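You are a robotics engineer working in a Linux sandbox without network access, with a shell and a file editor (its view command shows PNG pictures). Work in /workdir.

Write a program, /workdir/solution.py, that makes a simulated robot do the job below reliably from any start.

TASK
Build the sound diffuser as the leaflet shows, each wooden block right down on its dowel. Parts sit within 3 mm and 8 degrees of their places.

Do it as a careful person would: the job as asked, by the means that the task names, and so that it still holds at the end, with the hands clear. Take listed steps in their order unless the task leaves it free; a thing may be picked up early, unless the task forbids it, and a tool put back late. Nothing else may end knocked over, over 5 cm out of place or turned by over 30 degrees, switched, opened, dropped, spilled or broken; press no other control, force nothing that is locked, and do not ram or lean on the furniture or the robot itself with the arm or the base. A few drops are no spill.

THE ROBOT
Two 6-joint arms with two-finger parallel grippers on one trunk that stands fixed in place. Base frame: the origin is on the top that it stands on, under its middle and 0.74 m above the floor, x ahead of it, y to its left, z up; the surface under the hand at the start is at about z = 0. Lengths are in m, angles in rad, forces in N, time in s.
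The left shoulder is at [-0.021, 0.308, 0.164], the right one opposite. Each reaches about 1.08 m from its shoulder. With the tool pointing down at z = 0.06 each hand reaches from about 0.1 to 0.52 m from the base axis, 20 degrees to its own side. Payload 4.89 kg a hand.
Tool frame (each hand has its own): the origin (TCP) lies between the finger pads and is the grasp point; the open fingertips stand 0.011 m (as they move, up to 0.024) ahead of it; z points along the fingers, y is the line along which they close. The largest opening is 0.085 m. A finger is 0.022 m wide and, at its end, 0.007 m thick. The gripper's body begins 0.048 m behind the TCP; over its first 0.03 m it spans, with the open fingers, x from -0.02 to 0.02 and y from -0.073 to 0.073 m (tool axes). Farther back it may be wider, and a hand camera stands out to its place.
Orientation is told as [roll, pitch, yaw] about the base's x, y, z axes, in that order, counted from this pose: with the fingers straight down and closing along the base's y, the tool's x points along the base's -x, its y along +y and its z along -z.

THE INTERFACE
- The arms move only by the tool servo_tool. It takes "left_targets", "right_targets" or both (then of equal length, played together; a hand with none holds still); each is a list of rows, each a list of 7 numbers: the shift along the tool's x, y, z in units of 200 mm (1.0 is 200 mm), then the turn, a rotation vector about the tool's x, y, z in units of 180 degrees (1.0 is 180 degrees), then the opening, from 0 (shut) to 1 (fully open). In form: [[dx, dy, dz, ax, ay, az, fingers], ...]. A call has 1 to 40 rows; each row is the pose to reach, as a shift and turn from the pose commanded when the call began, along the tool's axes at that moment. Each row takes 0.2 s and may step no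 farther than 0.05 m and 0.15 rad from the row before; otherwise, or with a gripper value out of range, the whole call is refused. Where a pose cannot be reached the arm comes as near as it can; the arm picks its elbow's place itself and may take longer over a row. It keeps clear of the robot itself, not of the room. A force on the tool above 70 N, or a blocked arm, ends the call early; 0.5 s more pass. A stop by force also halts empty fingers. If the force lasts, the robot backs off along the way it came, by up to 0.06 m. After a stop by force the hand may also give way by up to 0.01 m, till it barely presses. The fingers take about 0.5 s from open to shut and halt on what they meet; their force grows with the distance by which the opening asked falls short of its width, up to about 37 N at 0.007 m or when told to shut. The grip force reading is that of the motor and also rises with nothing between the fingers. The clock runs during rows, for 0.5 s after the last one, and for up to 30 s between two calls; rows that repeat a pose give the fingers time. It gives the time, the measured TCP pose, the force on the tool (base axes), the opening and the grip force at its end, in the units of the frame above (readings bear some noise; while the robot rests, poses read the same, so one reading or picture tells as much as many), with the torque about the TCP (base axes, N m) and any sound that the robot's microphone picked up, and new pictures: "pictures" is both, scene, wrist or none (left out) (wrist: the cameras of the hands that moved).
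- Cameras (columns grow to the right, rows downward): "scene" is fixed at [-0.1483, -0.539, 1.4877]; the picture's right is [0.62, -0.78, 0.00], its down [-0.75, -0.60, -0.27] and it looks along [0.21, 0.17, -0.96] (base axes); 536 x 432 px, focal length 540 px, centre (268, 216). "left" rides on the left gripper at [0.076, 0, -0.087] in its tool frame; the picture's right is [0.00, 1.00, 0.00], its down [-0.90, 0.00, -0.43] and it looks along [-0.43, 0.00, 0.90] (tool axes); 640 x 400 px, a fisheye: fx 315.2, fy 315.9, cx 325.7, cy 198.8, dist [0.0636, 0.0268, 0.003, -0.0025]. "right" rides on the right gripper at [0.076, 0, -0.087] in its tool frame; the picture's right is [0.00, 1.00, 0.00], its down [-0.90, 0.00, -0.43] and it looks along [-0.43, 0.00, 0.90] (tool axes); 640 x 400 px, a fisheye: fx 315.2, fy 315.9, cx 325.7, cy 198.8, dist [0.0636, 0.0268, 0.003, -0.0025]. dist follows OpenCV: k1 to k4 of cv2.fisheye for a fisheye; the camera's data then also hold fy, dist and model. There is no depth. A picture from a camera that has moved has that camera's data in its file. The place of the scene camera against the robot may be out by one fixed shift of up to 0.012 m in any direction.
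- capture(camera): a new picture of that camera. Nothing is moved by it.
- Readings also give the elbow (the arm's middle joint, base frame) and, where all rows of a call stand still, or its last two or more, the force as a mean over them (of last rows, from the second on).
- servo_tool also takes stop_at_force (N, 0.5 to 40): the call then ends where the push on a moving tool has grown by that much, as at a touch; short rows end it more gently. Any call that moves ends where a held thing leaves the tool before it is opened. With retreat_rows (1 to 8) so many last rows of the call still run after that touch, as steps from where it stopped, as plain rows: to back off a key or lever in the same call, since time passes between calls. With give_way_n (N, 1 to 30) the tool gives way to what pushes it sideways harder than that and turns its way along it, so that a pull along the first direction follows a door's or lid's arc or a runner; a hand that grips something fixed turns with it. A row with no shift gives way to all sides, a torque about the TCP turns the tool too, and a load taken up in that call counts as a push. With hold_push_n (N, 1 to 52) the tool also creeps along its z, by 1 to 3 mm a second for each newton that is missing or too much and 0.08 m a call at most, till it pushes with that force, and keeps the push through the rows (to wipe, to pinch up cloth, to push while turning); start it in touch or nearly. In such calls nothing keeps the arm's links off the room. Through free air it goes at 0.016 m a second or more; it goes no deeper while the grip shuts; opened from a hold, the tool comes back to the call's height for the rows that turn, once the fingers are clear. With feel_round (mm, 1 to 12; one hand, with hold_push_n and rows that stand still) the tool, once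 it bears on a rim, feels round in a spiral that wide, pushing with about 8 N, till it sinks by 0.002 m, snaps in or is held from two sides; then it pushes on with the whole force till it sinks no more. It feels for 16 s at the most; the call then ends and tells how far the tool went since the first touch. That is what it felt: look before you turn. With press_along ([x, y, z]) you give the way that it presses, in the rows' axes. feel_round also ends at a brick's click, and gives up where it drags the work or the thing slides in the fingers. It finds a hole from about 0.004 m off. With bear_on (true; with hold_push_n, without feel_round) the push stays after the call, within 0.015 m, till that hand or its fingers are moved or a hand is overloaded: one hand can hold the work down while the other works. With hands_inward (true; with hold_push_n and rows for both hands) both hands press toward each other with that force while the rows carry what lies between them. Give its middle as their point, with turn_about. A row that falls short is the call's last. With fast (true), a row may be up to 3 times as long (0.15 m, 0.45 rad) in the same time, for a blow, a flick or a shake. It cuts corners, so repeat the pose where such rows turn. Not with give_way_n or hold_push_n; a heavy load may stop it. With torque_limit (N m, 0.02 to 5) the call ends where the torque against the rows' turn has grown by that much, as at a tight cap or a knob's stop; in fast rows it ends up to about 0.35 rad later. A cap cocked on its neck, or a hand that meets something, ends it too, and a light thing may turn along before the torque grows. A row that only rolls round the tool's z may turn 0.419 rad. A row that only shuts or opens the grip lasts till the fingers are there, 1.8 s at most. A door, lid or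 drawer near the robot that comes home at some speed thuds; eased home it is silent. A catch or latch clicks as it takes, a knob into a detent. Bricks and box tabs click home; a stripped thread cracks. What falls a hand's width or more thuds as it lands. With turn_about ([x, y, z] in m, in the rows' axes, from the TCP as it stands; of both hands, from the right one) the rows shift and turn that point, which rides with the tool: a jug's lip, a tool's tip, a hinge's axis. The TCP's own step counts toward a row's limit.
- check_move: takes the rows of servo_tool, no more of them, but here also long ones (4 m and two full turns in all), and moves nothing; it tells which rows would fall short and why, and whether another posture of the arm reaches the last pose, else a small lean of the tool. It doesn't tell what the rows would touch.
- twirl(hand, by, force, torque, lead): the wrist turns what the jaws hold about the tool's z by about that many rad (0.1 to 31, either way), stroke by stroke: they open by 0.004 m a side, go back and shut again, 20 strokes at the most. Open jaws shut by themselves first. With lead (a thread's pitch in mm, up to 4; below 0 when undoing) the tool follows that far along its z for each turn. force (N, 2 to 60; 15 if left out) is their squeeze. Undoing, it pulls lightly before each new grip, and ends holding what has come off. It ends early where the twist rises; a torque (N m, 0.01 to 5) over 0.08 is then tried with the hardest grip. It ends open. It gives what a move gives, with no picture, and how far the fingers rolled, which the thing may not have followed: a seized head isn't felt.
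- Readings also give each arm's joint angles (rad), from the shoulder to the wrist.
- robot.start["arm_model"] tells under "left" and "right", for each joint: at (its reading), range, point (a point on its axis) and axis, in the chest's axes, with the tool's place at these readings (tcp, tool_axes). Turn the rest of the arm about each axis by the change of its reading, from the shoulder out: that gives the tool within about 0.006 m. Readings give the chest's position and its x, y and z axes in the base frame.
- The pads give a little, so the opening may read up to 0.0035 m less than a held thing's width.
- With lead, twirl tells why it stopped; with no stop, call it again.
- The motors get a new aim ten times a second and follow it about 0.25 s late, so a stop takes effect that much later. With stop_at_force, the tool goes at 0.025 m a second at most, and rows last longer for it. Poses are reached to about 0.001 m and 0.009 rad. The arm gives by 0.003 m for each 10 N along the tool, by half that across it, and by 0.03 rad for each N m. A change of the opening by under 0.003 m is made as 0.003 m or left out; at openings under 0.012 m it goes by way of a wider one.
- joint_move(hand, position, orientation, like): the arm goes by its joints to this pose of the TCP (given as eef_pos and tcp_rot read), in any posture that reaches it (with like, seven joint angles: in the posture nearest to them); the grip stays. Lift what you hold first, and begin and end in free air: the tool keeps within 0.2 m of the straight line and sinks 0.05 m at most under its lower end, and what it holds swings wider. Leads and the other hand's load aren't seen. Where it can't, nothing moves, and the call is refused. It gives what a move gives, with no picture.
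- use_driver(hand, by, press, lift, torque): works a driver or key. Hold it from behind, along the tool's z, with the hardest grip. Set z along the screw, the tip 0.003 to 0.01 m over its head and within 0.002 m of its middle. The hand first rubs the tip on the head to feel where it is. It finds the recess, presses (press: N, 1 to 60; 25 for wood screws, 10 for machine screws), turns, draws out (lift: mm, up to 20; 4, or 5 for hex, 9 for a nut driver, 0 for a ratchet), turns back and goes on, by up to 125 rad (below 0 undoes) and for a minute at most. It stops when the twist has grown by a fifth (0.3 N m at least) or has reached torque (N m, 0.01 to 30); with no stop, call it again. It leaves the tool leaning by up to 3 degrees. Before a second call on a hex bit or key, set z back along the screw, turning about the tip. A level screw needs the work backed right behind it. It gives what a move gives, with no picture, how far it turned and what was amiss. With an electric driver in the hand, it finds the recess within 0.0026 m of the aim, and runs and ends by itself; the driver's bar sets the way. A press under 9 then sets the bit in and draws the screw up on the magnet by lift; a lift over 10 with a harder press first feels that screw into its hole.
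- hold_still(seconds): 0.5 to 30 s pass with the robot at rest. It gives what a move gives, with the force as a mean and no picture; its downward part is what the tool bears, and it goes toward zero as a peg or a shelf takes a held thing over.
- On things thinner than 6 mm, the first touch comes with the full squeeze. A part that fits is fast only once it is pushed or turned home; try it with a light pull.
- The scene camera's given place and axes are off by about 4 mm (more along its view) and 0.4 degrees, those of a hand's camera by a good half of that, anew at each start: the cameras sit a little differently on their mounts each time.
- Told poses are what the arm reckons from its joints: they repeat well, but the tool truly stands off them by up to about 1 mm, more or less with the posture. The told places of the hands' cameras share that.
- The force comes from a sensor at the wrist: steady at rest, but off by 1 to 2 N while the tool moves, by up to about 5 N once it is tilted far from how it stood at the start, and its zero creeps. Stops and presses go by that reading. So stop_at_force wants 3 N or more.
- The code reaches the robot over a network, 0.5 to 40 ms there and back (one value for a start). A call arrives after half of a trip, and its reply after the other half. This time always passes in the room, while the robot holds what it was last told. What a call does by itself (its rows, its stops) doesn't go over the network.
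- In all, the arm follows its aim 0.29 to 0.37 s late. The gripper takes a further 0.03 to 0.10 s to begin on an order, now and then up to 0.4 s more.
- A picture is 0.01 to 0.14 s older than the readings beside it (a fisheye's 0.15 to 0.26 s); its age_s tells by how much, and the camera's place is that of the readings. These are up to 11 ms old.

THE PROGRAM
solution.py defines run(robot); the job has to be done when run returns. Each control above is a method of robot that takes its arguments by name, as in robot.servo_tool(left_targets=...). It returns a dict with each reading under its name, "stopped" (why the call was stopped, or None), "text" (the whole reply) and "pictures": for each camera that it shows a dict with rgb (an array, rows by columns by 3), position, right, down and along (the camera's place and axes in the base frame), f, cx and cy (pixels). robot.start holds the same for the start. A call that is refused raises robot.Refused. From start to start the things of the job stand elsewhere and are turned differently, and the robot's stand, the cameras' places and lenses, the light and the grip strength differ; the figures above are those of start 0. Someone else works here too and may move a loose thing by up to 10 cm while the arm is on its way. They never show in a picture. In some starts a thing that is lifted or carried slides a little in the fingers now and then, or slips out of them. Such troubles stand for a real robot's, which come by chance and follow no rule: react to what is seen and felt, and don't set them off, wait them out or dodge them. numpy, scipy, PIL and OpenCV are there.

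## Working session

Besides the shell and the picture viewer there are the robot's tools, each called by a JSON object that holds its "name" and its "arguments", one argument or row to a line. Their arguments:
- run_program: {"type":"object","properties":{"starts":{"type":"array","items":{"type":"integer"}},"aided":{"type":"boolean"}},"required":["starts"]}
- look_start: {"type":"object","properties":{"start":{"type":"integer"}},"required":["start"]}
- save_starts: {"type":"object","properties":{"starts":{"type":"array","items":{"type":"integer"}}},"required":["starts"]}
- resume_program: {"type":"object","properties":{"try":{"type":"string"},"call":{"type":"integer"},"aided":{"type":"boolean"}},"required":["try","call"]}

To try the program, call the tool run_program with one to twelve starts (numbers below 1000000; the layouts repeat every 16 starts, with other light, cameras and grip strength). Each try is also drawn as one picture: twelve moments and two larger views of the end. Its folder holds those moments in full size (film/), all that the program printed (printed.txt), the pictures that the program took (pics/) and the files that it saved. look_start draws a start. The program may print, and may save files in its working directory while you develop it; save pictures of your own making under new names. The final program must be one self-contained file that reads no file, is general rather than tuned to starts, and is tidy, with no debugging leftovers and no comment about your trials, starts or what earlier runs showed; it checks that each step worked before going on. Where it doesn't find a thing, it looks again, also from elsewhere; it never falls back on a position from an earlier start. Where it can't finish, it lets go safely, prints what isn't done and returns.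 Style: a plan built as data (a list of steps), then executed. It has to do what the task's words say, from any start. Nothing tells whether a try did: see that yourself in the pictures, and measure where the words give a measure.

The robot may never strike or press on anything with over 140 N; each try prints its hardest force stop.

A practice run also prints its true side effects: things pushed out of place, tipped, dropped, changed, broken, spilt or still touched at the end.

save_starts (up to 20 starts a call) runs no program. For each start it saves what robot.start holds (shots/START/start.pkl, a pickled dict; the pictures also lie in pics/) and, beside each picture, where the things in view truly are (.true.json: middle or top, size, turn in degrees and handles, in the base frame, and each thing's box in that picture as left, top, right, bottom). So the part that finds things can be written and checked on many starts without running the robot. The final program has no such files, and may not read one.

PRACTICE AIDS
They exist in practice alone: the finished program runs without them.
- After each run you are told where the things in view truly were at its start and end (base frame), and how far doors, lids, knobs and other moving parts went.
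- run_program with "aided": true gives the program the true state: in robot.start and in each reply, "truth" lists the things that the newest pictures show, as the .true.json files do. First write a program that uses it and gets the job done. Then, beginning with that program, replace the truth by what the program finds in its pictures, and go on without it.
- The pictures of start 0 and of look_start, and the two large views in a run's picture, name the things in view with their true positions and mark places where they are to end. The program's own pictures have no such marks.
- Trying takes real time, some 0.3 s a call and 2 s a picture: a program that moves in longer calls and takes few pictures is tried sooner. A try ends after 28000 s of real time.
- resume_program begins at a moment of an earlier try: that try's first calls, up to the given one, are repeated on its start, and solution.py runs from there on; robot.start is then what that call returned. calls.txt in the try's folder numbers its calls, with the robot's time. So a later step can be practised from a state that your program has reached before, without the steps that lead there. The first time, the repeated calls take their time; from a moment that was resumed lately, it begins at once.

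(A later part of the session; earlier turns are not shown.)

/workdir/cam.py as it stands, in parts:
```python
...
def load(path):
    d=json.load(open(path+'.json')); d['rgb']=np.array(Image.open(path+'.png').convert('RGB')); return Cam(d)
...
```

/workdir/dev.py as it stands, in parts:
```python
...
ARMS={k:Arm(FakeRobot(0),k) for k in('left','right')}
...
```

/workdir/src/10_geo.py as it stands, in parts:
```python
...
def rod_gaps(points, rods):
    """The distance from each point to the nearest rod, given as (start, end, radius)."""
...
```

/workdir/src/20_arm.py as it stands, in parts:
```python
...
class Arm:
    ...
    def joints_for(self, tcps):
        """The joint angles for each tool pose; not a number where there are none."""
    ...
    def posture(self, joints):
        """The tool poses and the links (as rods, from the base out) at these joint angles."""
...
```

View /workdir/v/a.png

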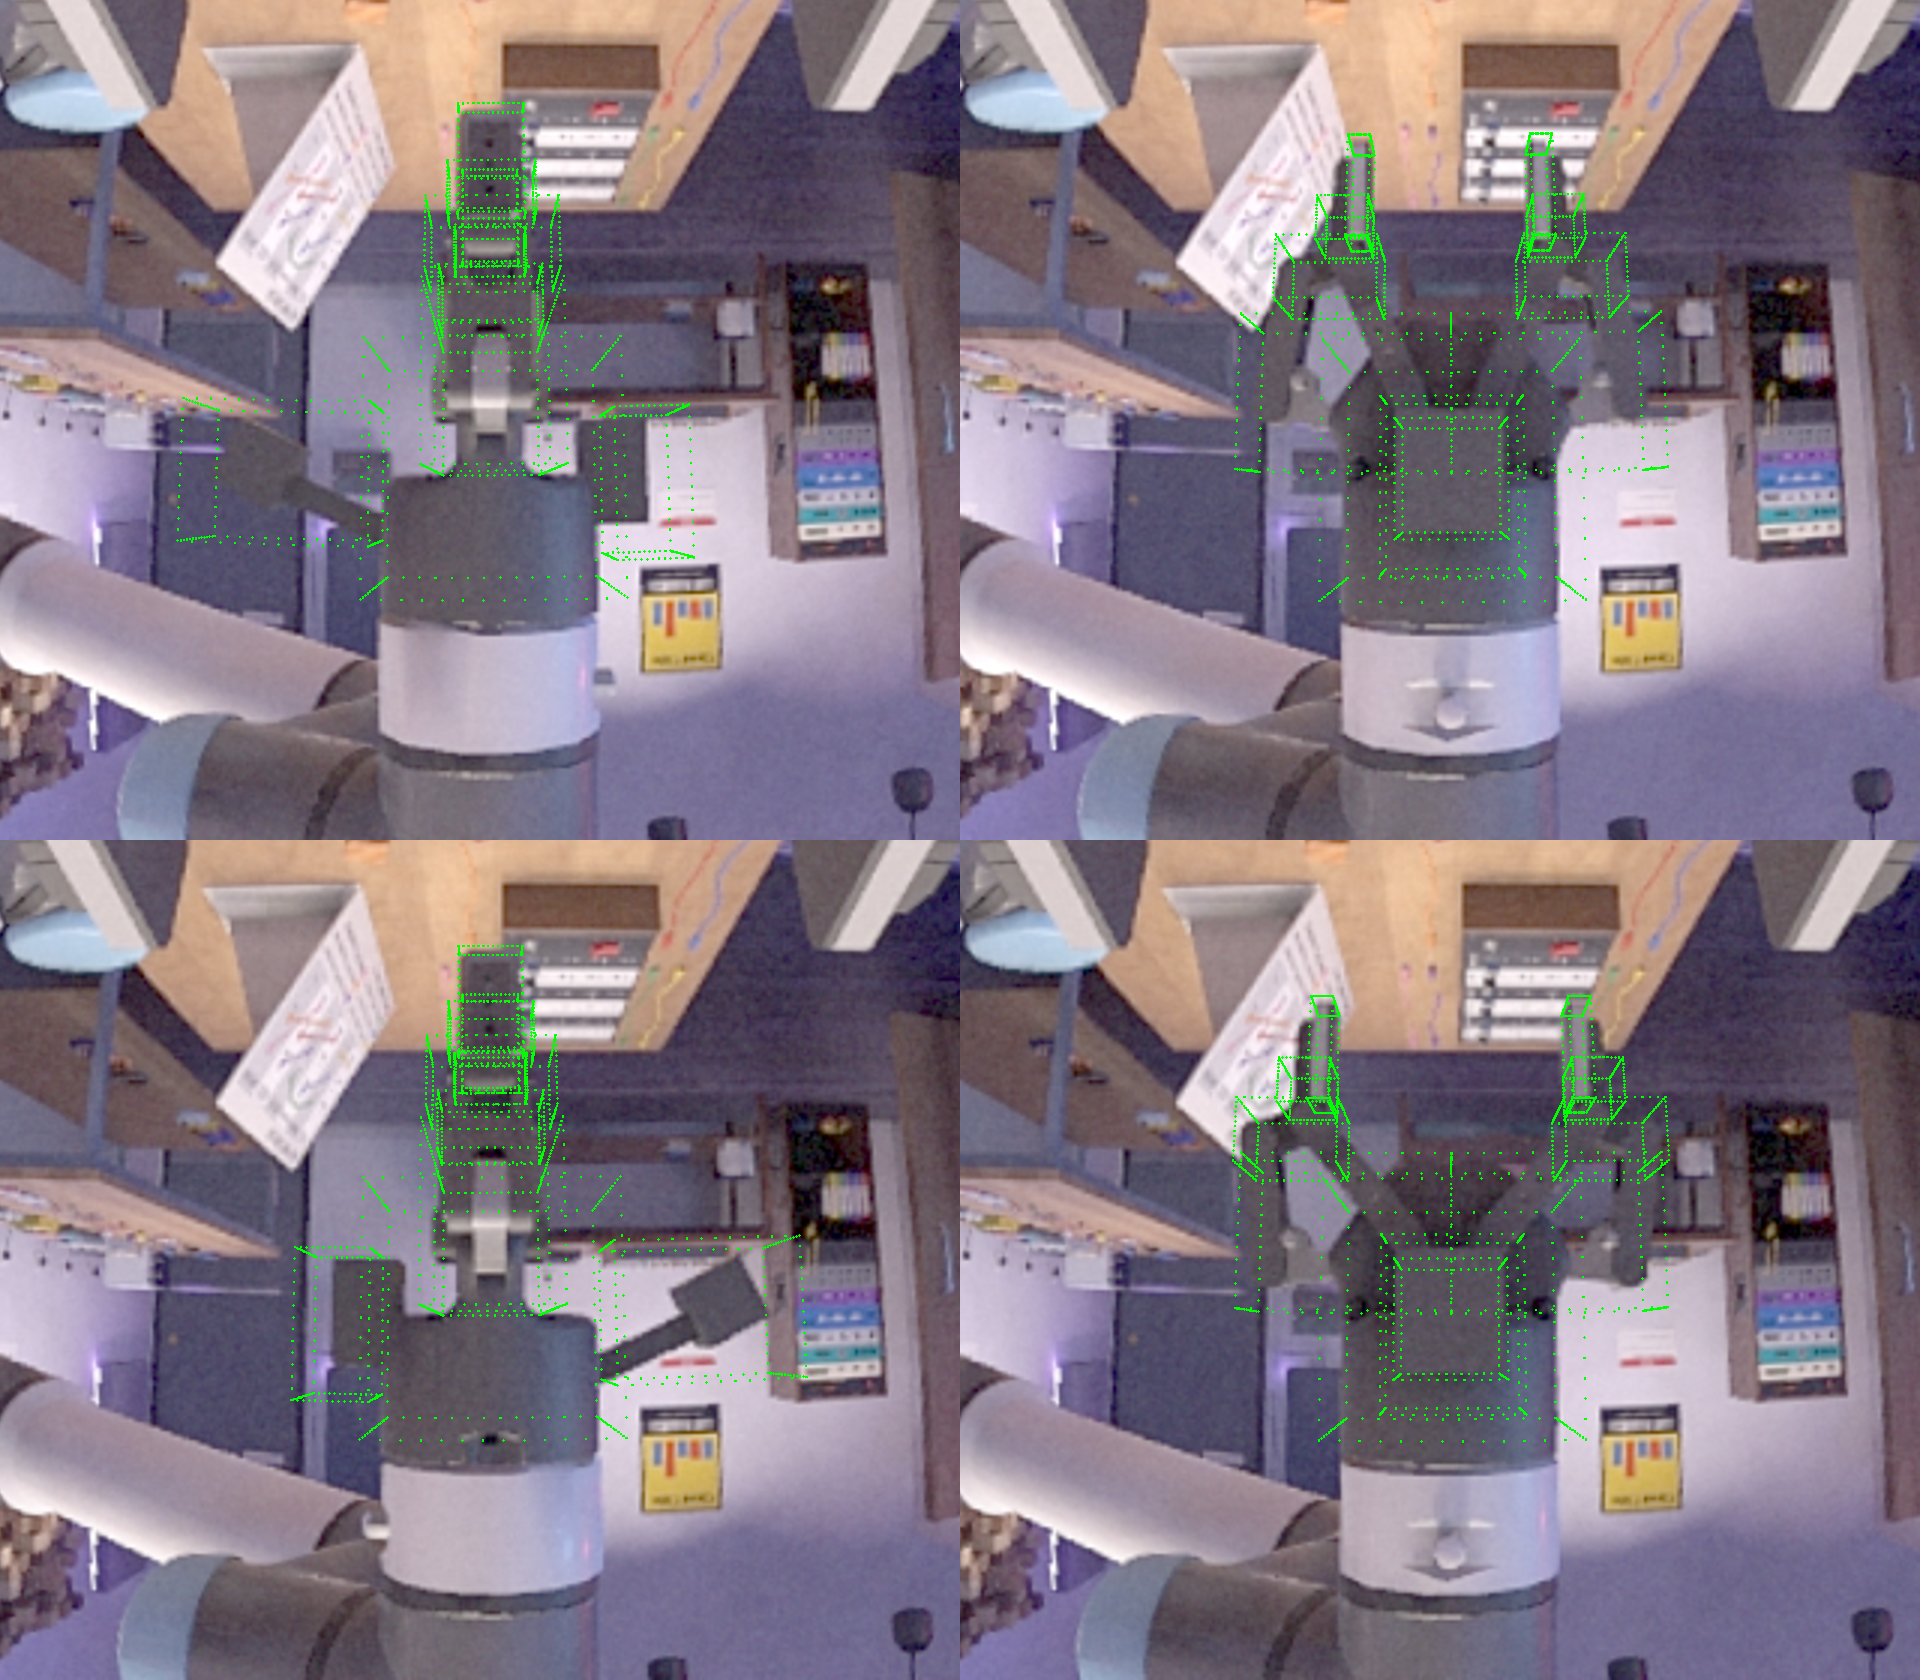

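```bash
cd /workdir && cat > t15.py <<'E'
exec(open('dev.py').read())
import re
a=ARMS['right'];o=pickle.load(open('runs/008_start1/probe.pkl','rb'))
T=np.array([x[0] for x in o]);ok=np.array(['fall short' not in x[2] for x in o])
sh=np.array([[float(v) for v in re.search(r'short by ([\d.]+) m and ([\d.]+)',x[2]).groups()] for x in o if 'fall short' in x[2]]);print('short',np.percentile(sh[:,0],[0,5,25,50,90]),np.percentile(sh[:,1],[0,5,25,50,90]))
tcps,rods=a.posture(a.joints_for(T))
hand = [((0, -0.05, -0.05), (0, 0.05, -0.05), 0.02), ((0.03, 0, -0.1), (0.08, 0, -0.095), 0.022),((0, -0.03, 0.01), (0, 0.03, 0.01), 0.011)]
hand = [((tcps @ (*x, 1))[:, :3], (tcps @ (*y, 1))[:, :3], r) for x, y, r in hand];G={}
for i,(s,e,r) in enumerate(rods[5:]+hand):
    p=np.linspace(s,e,9,axis=1);n=['w1','w2','w3','knuck','cam','fing'][i]
    for j in range(3): G[n+'-'+['base','sh','up'][j]]=rod_gaps(p,rods[j:j+1]).min(-1)-r
for k,g in G.items(): print('%-11s'%k,'ok min',np.sort(g[ok])[[0,2,6,15]].round(3),'n<.043:',(g<.043).sum())
th={k:np.sort(g[ok])[0] for k,g in G.items()}
for add in(0,.003,.006,.009,.012):
    m=np.min([G[k]-min(th[k]+add,.045) for k in G],0)>0;print(add,'bad accepted',(m&~ok).sum(),'good rejected',(~m&ok).sum())
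E
python3 t15.py
```

```text
short [0.003 0.004 0.009 0.018 0.05 ] [0.    0.    0.017 0.052 0.14 ]
w1-base     ok min [0.043 0.044 0.053 0.064] n<.043: 15
w1-sh       ok min [0.058 0.061 0.069 0.079] n<.043: 3
w1-up       ok min [0.057 0.059 0.066 0.075] n<.043: 4
w2-base     ok min [0.093 0.094 0.1   0.109] n<.043: 0
w2-sh       ok min [0.055 0.058 0.066 0.075] n<.043: 4
w2-up       ok min [0.049 0.052 0.059 0.068] n<.043: 5
w3-base     ok min [0.058 0.061 0.064 0.067] n<.043: 2
w3-sh       ok min [0.033 0.04  0.044 0.047] n<.043: 102
w3-up       ok min [0.043 0.051 0.058 0.063] n<.043: 34
knuck-base  ok min [0.038 0.041 0.045 0.049] n<.043: 44
knuck-sh    ok min [0.006 0.01  0.016 0.018] n<.043: 390
knuck-up    ok min [0.027 0.031 0.035 0.04 ] n<.043: 185
cam-base    ok min [0.025 0.027 0.033 0.037] n<.043: 76
cam-sh      ok min [0.004 0.008 0.013 0.022] n<.043: 124
cam-up      ok min [0.029 0.032 0.036 0.048] n<.043: 36
fing-base   ok min [0.01  0.015 0.019 0.023] n<.043: 496
fing-sh     ok min [0.008 0.011 0.012 0.014] n<.043: 665
fing-up     ok min [0.026 0.029 0.03  0.033] n<.043: 250
0 bad accepted 215 good rejected 10
0.003 bad accepted 165 good rejected 20
0.006 bad accepted 128 good rejected 48
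0.009 bad accepted 94 good rejected 93
0.012 bad accepted 67 good rejected 135
```

```bash
cd /workdir && wc -l src/*.py && cat src/10_geo.py src/20_arm.py
```

```text
  167 src/10_geo.py
  190 src/20_arm.py
  163 src/30_see.py
  112 src/35_board.py
  102 src/38_blocks.py
  272 src/40_plan.py
   62 src/arm0.py
   30 src/e1.py
   44 src/e2.py
   54 src/e3.py
   28 src/e4.py
 1224 total
"""Build the sound diffuser: twenty wooden blocks, each on its dowel, as the leaflet shows.

The hands' cameras find the board, read the leaflet's view from above and find the blocks.
The plan is a list of steps, wood by wood in the leaflet's order; each step is seen to have
worked before the next begins. Poses are 4 x 4 matrices in the base frame.
"""
from collections import namedtuple
from dataclasses import dataclass
from itertools import product

import cv2
import numpy as np
from scipy import ndimage
from scipy.optimize import least_squares, linear_sum_assignment
from scipy.spatial.transform import Rotation

# ------------------------------------------------------------------ the kit

SIDE = 0.040
HEIGHT = {"maple": 0.030, "cherry": 0.055, "padauk": 0.080, "walnut": 0.105}  # in the leaflet's order

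# The board's frame: under the middle of the dowels, with the tab toward -y.
PITCH = 0.042
CELLS = list(product(range(5), range(4)))  # (column, row); row 0 lies at the tab
FLOOR = 0.018
DOWEL_TOP = 0.032
CHAMFER = 0.002
DOWEL_RADIUS = 0.0048
RIM = np.array([0.1135, 0.0925, 0.025])  # half length, half width, top
TAB = np.array([0.08, 0.1085, 0.02])  # half length, outer edge, top

# The leaflet's frame: on the bench under its view from above, x to the reader's right.
PAGE = ((-0.337, 0.0, -0.15), (0.084, 0.30, 0.0))  # with the stand behind it
PAGE_LEAN = 0.525
PRINT_HEIGHT = 0.072  # of the printed board's middle, along the page
PRINT_SCALE = 0.514


class Trouble(Exception):
    """Something did not go as planned."""


# ------------------------------------------------------------------ geometry

UP = np.array([0.0, 0.0, 1.0])
CORNERS = np.array([[1, 1, 1], [-1, 1, 1], [-1, -1, 1], [1, -1, 1]])
FINGERS_DOWN = np.diag([-1.0, 1.0, -1.0, 1.0])
Box = namedtuple("Box", "pose half")


def pose(shift=(0, 0, 0), turn=(0, 0, 0)):
    result = np.eye(4)
    result[:3, :3] = Rotation.from_rotvec(turn).as_matrix()
    result[:3, 3] = shift
    return result


def on_table(x, y, yaw, z=0.0):
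    return pose((x, y, z), (0, 0, yaw))


def raised(frame, by):
    return pose((0, 0, by)) @ frame


def tool_pose(position, yaw, tilt=0.0):
    """Fingers down, then leant by tilt toward the camera's side."""
    return pose(position, (0, 0, yaw)) @ FINGERS_DOWN @ pose(turn=(0, tilt, 0))


def into(frame, points):
    """Points of the base frame, in that frame."""
    return (points - frame[:3, 3]) @ frame[:3, :3]


def out_of(frame, points):
    """Points of that frame, in the base frame."""
    return points @ frame[:3, :3].T + frame[:3, 3]


def difference(start, end):
    """The shift and the turn from one pose to another, in the first one's axes."""
    step = np.linalg.inv(start) @ end
    return step[:3, 3], Rotation.from_matrix(step[:3, :3]).as_rotvec()


def yaw_of(frame):
    return np.arctan2(frame[1, 0], frame[0, 0])


def length(vectors):
    return np.linalg.norm(vectors, axis=-1)


def unit(vectors):
    return vectors / np.maximum(length(vectors), 1e-9)[..., None]


def apart(a, b):
    """The level distance between two poses."""
    return length(a[:2, 3] - b[:2, 3])


def box(frame, low, high):
    low, high = np.array(low), np.array(high)
    return Box(frame @ pose((low + high) / 2), abs(high - low) / 2)


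def rod_box(start, end, radius):
    """The box round a rod with rounded ends."""
    along = unit(end - start)
    across = unit(np.cross(along, np.eye(3)[np.argmin(abs(along))]))
    frame = pose((start + end) / 2)
    frame[:3, :3] = np.column_stack([across, np.cross(along, across), along])
    return Box(frame, np.array([0, 0, length(end - start) / 2]) + 0.9 * radius)


def moved(frame, boxes):
    return [Box(frame @ b.pose, b.half) for b in boxes]


def stacked(boxes):
    return np.array([b.pose for b in boxes]).reshape(-1, 4, 4), np.array([b.half for b in boxes]).reshape(-1, 3)


def box_gaps(poses, halves, others):
    """The gap (up to 0.05 m) from each box to the nearest of the others, by separating axes."""
    gaps = np.full(len(poses), 0.05)
    other_poses, other_halves = stacked(others)
    near = point_gaps(poses[:, :3, 3], others) < length(halves)[:, None] + 0.05
    i, j = np.nonzero(near)
    a, b = poses[i, :3, :3].transpose(0, 2, 1), other_poses[j, :3, :3].transpose(0, 2, 1)
    axes = np.concatenate([a, b, unit(np.cross(a[:, :, None], b[:, None]).reshape(-1, 9, 3))], axis=1)
    span = abs(np.einsum("nak,nk->na", axes, poses[i, :3, 3] - other_poses[j, :3, 3]))
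    for sides, half in ((a, halves[i]), (b, other_halves[j])):
        span -= np.einsum("nas,ns->na", abs(axes @ sides.transpose(0, 2, 1)), half)
    np.minimum.at(gaps, i, np.where(length(axes) > 0.5, span, -1).max(axis=1))
    return gaps


def point_gaps(points, boxes):
    """The distance from each point to each box."""
    poses, halves = stacked(boxes)
    local = (points - poses[:, None, :3, 3]) @ poses[:, :3, :3]
    return length(np.maximum(abs(local) - halves[:, None], 0)).T


def rod_gaps(points, rods):
    """The distance from each point to the nearest rod, given as (start, end, radius)."""
    gaps = []
    for start, end, radius in rods:
        axis, offset = (end - start)[..., None, :], points - start[..., None, :]
        along = np.clip((offset * axis).sum(-1) / (axis * axis).sum(-1), 0, 1)
        gaps.append(length(offset - along[..., None] * axis) - radius)
    return np.min(gaps, axis=0)


def hidden(eye, points, boxes):
    """Tell for each point whether a box stands between it and the eye."""
    poses, halves = stacked(boxes)
    start = (eye - poses[:, None, :3, 3]) @ poses[:, :3, :3]
    way = (points.reshape(-1, 3) - eye) @ poses[:, :3, :3] + 1e-12
    a, b = (-halves[:, None] - start) / way, (halves[:, None] - start) / way
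    enter, leave = np.minimum(a, b).max(-1), np.maximum(a, b).min(-1)
    return ((enter < leave) & (enter > 0) & (enter < 1)).any(0).reshape(points.shape[:-1])


# ------------------------------------------------------------------ the arms

UPPER_ARM, FOREARM, ARM_OFFSET, WRIST, HAND = 0.425, 0.392, 0.134, 0.100, 0.242
FULL_OPENING = 0.085
TRUNK = [(np.array([0.0, 0, 0.11]), np.array([-0.17, 0, 0.8]), 0.04),
         (np.array([-0.07, 0, 0.11]), np.array([0.06, 0, 0.11]), 0.03),
         (np.array([0.0, 0, 0.0]), np.array([0.0, 0, 0.06]), 0.05)]


def fingertip(opening):
    """How far ahead of the TCP the fingertips stand; they swing forward as they close."""
    return np.sqrt(0.0575 ** 2 - (opening / 2 - 0.0057) ** 2) - 0.033


def hand_boxes(opening):
    """The gripper and its camera, in the tool's frame."""
    tool, inner, tip = np.eye(4), opening / 2, fingertip(opening)
    boxes = [box(tool, (-0.04, -0.04, -0.14), (0.04, 0.04, -0.06)),
             box(tool, (0.04, -0.022, -0.125), (0.103, 0.022, -0.078)),
             box(tool, (-0.065, -0.02, -0.13), (-0.04, 0.02, -0.08))]
    for s in (-1, 1):
        boxes += [box(tool, (-0.011, s * inner, tip - 0.038), (0.011, s * (inner + 0.008), tip)),
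                  box(tool, (-0.014, s * inner, tip - 0.04), (0.014, s * (inner + 0.018), tip - 0.024)),
                  box(tool, (-0.02, s * (inner - 0.004), tip - 0.062), (0.02, s * (inner + 0.031), tip - 0.04)),
                  box(tool, (-0.02, 0, -0.1), (0.02, s * 0.071, -0.048))]
    return boxes


def tool_gaps(tcps, carried, obstacles):
    """For each tool pose, the gap between the boxes that ride on the tool and the obstacles."""
    poses, halves = stacked(carried)
    gaps = box_gaps((tcps[:, None] @ poses).reshape(-1, 4, 4), np.tile(halves, (len(tcps), 1)), obstacles)
    return gaps.reshape(len(tcps), -1).min(-1)


class Arm:
    """One arm: its kinematics, its latest readings and the pose that it was last told to take.

    Joint angles are the six that move. The left arm is the mirror image of the right one.
    """

    def __init__(self, robot, side):
        self.robot, self.side = robot, side
        model = robot.start["arm_model"][side]
        self.base = np.add(model["point"][0], robot.start["chest position"])
        self.ranges = np.delete(model["range"], 2, axis=0)
        self.mirror = np.array([1.0, -1.0 if side == "left" else 1.0, 1.0])
        self.mount = np.eye(4)  # the camera's true pose against the told one
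        self.calibrated = self.resting = False
        self.note(robot.start)
        self.aim, self.opening = self.tcp, FULL_OPENING

    def note(self, reply):
        self.reply = reply
        turn = Rotation.from_euler("xyz", reply[self.side + "_tcp_rot"]).as_rotvec()
        self.tcp = pose(reply[self.side + "_eef_pos"], turn) @ FINGERS_DOWN
        self.angles = np.delete(reply[self.side + "_joint angles"], 2)
        self.width = reply[self.side + "_grip_width"]
        self.force = np.array(reply.get(self.side + "_mean force", reply[self.side + "_contact_force"]))

    # kinematics, for many poses at once

    def joints_for(self, tcps):
        """The joint angles for each tool pose; not a number where there are none."""
        tcps = np.asarray(tcps)
        x, z = tcps[..., :3, 0] * self.mirror, tcps[..., :3, 2] * self.mirror
        wrist = (tcps[..., :3, 3] - self.base) * self.mirror - HAND * z
        with np.errstate(invalid="ignore"):
            pan = np.arctan2(wrist[..., 1], wrist[..., 0]) - np.arcsin(ARM_OFFSET / length(wrist[..., :2]))
            ahead = np.stack([np.cos(pan), np.sin(pan), 0 * pan], axis=-1)
            aside = np.cross(UP, ahead)
            link = unit(np.cross(z, aside))
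            r, h = ((wrist - WRIST * link) * ahead).sum(-1), (wrist - WRIST * link)[..., 2]
            elbow = np.arccos((r * r + h * h - UPPER_ARM ** 2 - FOREARM ** 2) / (2 * UPPER_ARM * FOREARM))
            lift = np.arctan2(r, h) - np.arctan2(FOREARM * np.sin(elbow), UPPER_ARM + FOREARM * np.cos(elbow))
            bend = lift + elbow - np.arctan2(-link[..., 2], (link * ahead).sum(-1))
            roll = np.arctan2((x * np.cross(link, z)).sum(-1), -(x * link).sum(-1))
            return np.stack([pan, lift, elbow, bend, np.arccos((z * aside).sum(-1)), roll], axis=-1)

    def posture(self, joints):
        """The tool poses and the links (as rods, from the base out) at these joint angles."""
        pan, lift, elbow, bend, swivel, roll = np.moveaxis(joints, -1, 0)[..., None]
        ahead = np.concatenate([np.cos(pan), np.sin(pan), 0 * pan], axis=-1)
        aside = np.cross(UP, ahead)
        link = np.cos(lift + elbow - bend) * ahead - np.sin(lift + elbow - bend) * UP
        z = np.cross(aside, link) * np.sin(swivel) + aside * np.cos(swivel)
        x = np.cross(link, z) * np.sin(roll) - link * np.cos(roll)
        knee = UPPER_ARM * (np.cos(lift) * UP + np.sin(lift) * ahead)
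        cuff = knee + FOREARM * (np.cos(lift + elbow) * UP + np.sin(lift + elbow) * ahead)
        wrist = cuff + ARM_OFFSET * aside + WRIST * link
        rods = [(0 * aside - 0.12 * UP, 0 * aside + 0.02 * UP, 0.06),
                (0.04 * aside, 0.158 * aside, 0.06),
                (0.138 * aside, 0.138 * aside + knee, 0.05),
                (knee + 0.027 * aside, knee + 0.147 * aside, 0.055),
                (knee + 0.007 * aside, cuff + 0.007 * aside, 0.038),
                (cuff - 0.013 * aside, cuff + 0.127 * aside, 0.04),
                (wrist - 0.11 * link, wrist + 0.01 * link, 0.04),
                (wrist - 0.02 * z, wrist + 0.15 * z, 0.04)]
        x, z = x * self.mirror, z * self.mirror
        tcps = np.zeros(joints.shape[:-1] + (4, 4))
        tcps[..., :3, :] = np.stack([x, np.cross(z, x), z, wrist * self.mirror + self.base + HAND * z], axis=-1)
        tcps[..., 3, 3] = 1
        return tcps, [(a * self.mirror + self.base, b * self.mirror + self.base, r) for a, b, r in rods]

    def joints(self):
        """The joint angles at the commanded pose, with whole turns as the arm reads them."""
        joints = self.joints_for(self.aim)
        if np.isnan(joints).any():
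            return self.angles
        return joints + 2 * np.pi * np.round((self.angles - joints) / (2 * np.pi))

    def links(self):
        return self.posture(self.joints())[1]

    def body_gaps(self, joints, other_links):
        """For each posture, the room left before the arm meets the robot or a joint's end."""
        tcps, rods = self.posture(joints)
        hand = [((0, -0.05, -0.05), (0, 0.05, -0.05), 0.02), ((0.03, 0, -0.1), (0.08, 0, -0.095), 0.022),
                ((0, -0.03, 0.01), (0, 0.03, 0.01), 0.011)]
        hand = [((tcps @ (*a, 1))[:, :3], (tcps @ (*b, 1))[:, :3], r) for a, b, r in hand]
        gaps = [np.minimum(joints - self.ranges[:, 0], self.ranges[:, 1] - joints).min(-1) - 0.05,
                joints[:, 2] - 0.3,
                length(rods[-1][0][:, :2] - self.base[:2]) - ARM_OFFSET - 0.02]
        for index, (start, end, radius) in enumerate(rods[2:] + hand):
            points = np.linspace(start, end, 9, axis=1)
            gaps.append(rod_gaps(points, TRUNK).min(-1) - radius)
            if other_links:
                gaps.append(rod_gaps(points, other_links).min(-1) - radius - 0.055)
            if index >= 3:
                gaps.append(rod_gaps(points, rods[:3]).min(-1) - radius - 0.043)
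        return np.nan_to_num(np.min(gaps, axis=0), nan=-1.0)

    def link_gaps(self, joints, obstacles):
        """For each posture, the gap between the links and the obstacles."""
        gaps = np.full(len(joints), 0.05)
        for start, end, radius in self.posture(joints)[1][1:]:
            points = np.linspace(start, end, 7, axis=1).reshape(-1, 3)
            gaps = np.minimum(gaps, point_gaps(points, obstacles).reshape(len(joints), -1).min(-1, initial=1) - radius)
        return gaps

    # motion

    def rows(self, tcps, opening):
        steps = [difference(self.aim, tcp) for tcp in tcps]
        return [[*(shift / 0.2), *(turn / np.pi), opening / FULL_OPENING] for shift, turn in steps]

    def reaches(self, tcps):
        """Ask the robot whether the tool can go through these poses."""
        reply = self.robot.check_move(**{self.side + "_targets": self.rows(tcps, self.opening)})
        return "fall short" not in reply["text"]

    def follow(self, tcps, opening=None, **options):
        """Go through the poses, one a row. Return why the robot stopped early, if it did."""
        self.opening = self.opening if opening is None else opening
        while tcps:
            rows, count = self.rows(tcps[:40], self.opening), 40
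            count = next((n for n, row in enumerate(rows) if length(row[3:6]) > 0.8), count)
            path, tcps = [self.aim] + tcps[:count], tcps[count:]
            self.note(self.robot.servo_tool(**{self.side + "_targets": rows[:count]}, **options))
            if self.reply["stopped"]:
                way = [between for a, b in zip(path, path[1:]) for between in straight(a, b, 0.0003, 0.003)]
                self.aim = min(way, key=lambda tcp: length(np.concatenate(difference(tcp, self.tcp)) * [5, 5, 5, 1, 1, 1]))
                return self.reply["stopped"]
            self.aim = path[-1]
        return None

    def go(self, tcp, step=0.04, opening=None, **options):
        return self.follow(straight(self.aim, tcp, step, 0.13), opening, **options)

    def grip(self, opening):
        self.follow([self.aim], opening)


def straight(start, end, step, turn_step):
    shift, turn = difference(start, end)
    count = int(max(length(shift) / step, length(turn) / turn_step)) + 1
    return [start @ pose(shift * k / count, turn * k / count) for k in range(1, count + 1)]


def swing(arm, start, end):
    """The postures, one a row, of an eased straight move of the joints."""
    def eased(count):
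        t = np.linspace(0, 1, count + 1)
        return start + (end - start) * (t - 0.5 * np.sin(2 * np.pi * t) / (2 * np.pi))[:, None]

    tcps = arm.posture(eased(40))[0]
    turns = Rotation.from_matrix(tcps[:-1, :3, :3].transpose(0, 2, 1) @ tcps[1:, :3, :3]).magnitude()
    return eased(int(40 * max(length(np.diff(tcps[:, :3, 3], axis=0)).max() / 0.047, turns.max() / 0.142)) + 1)[1:]
```

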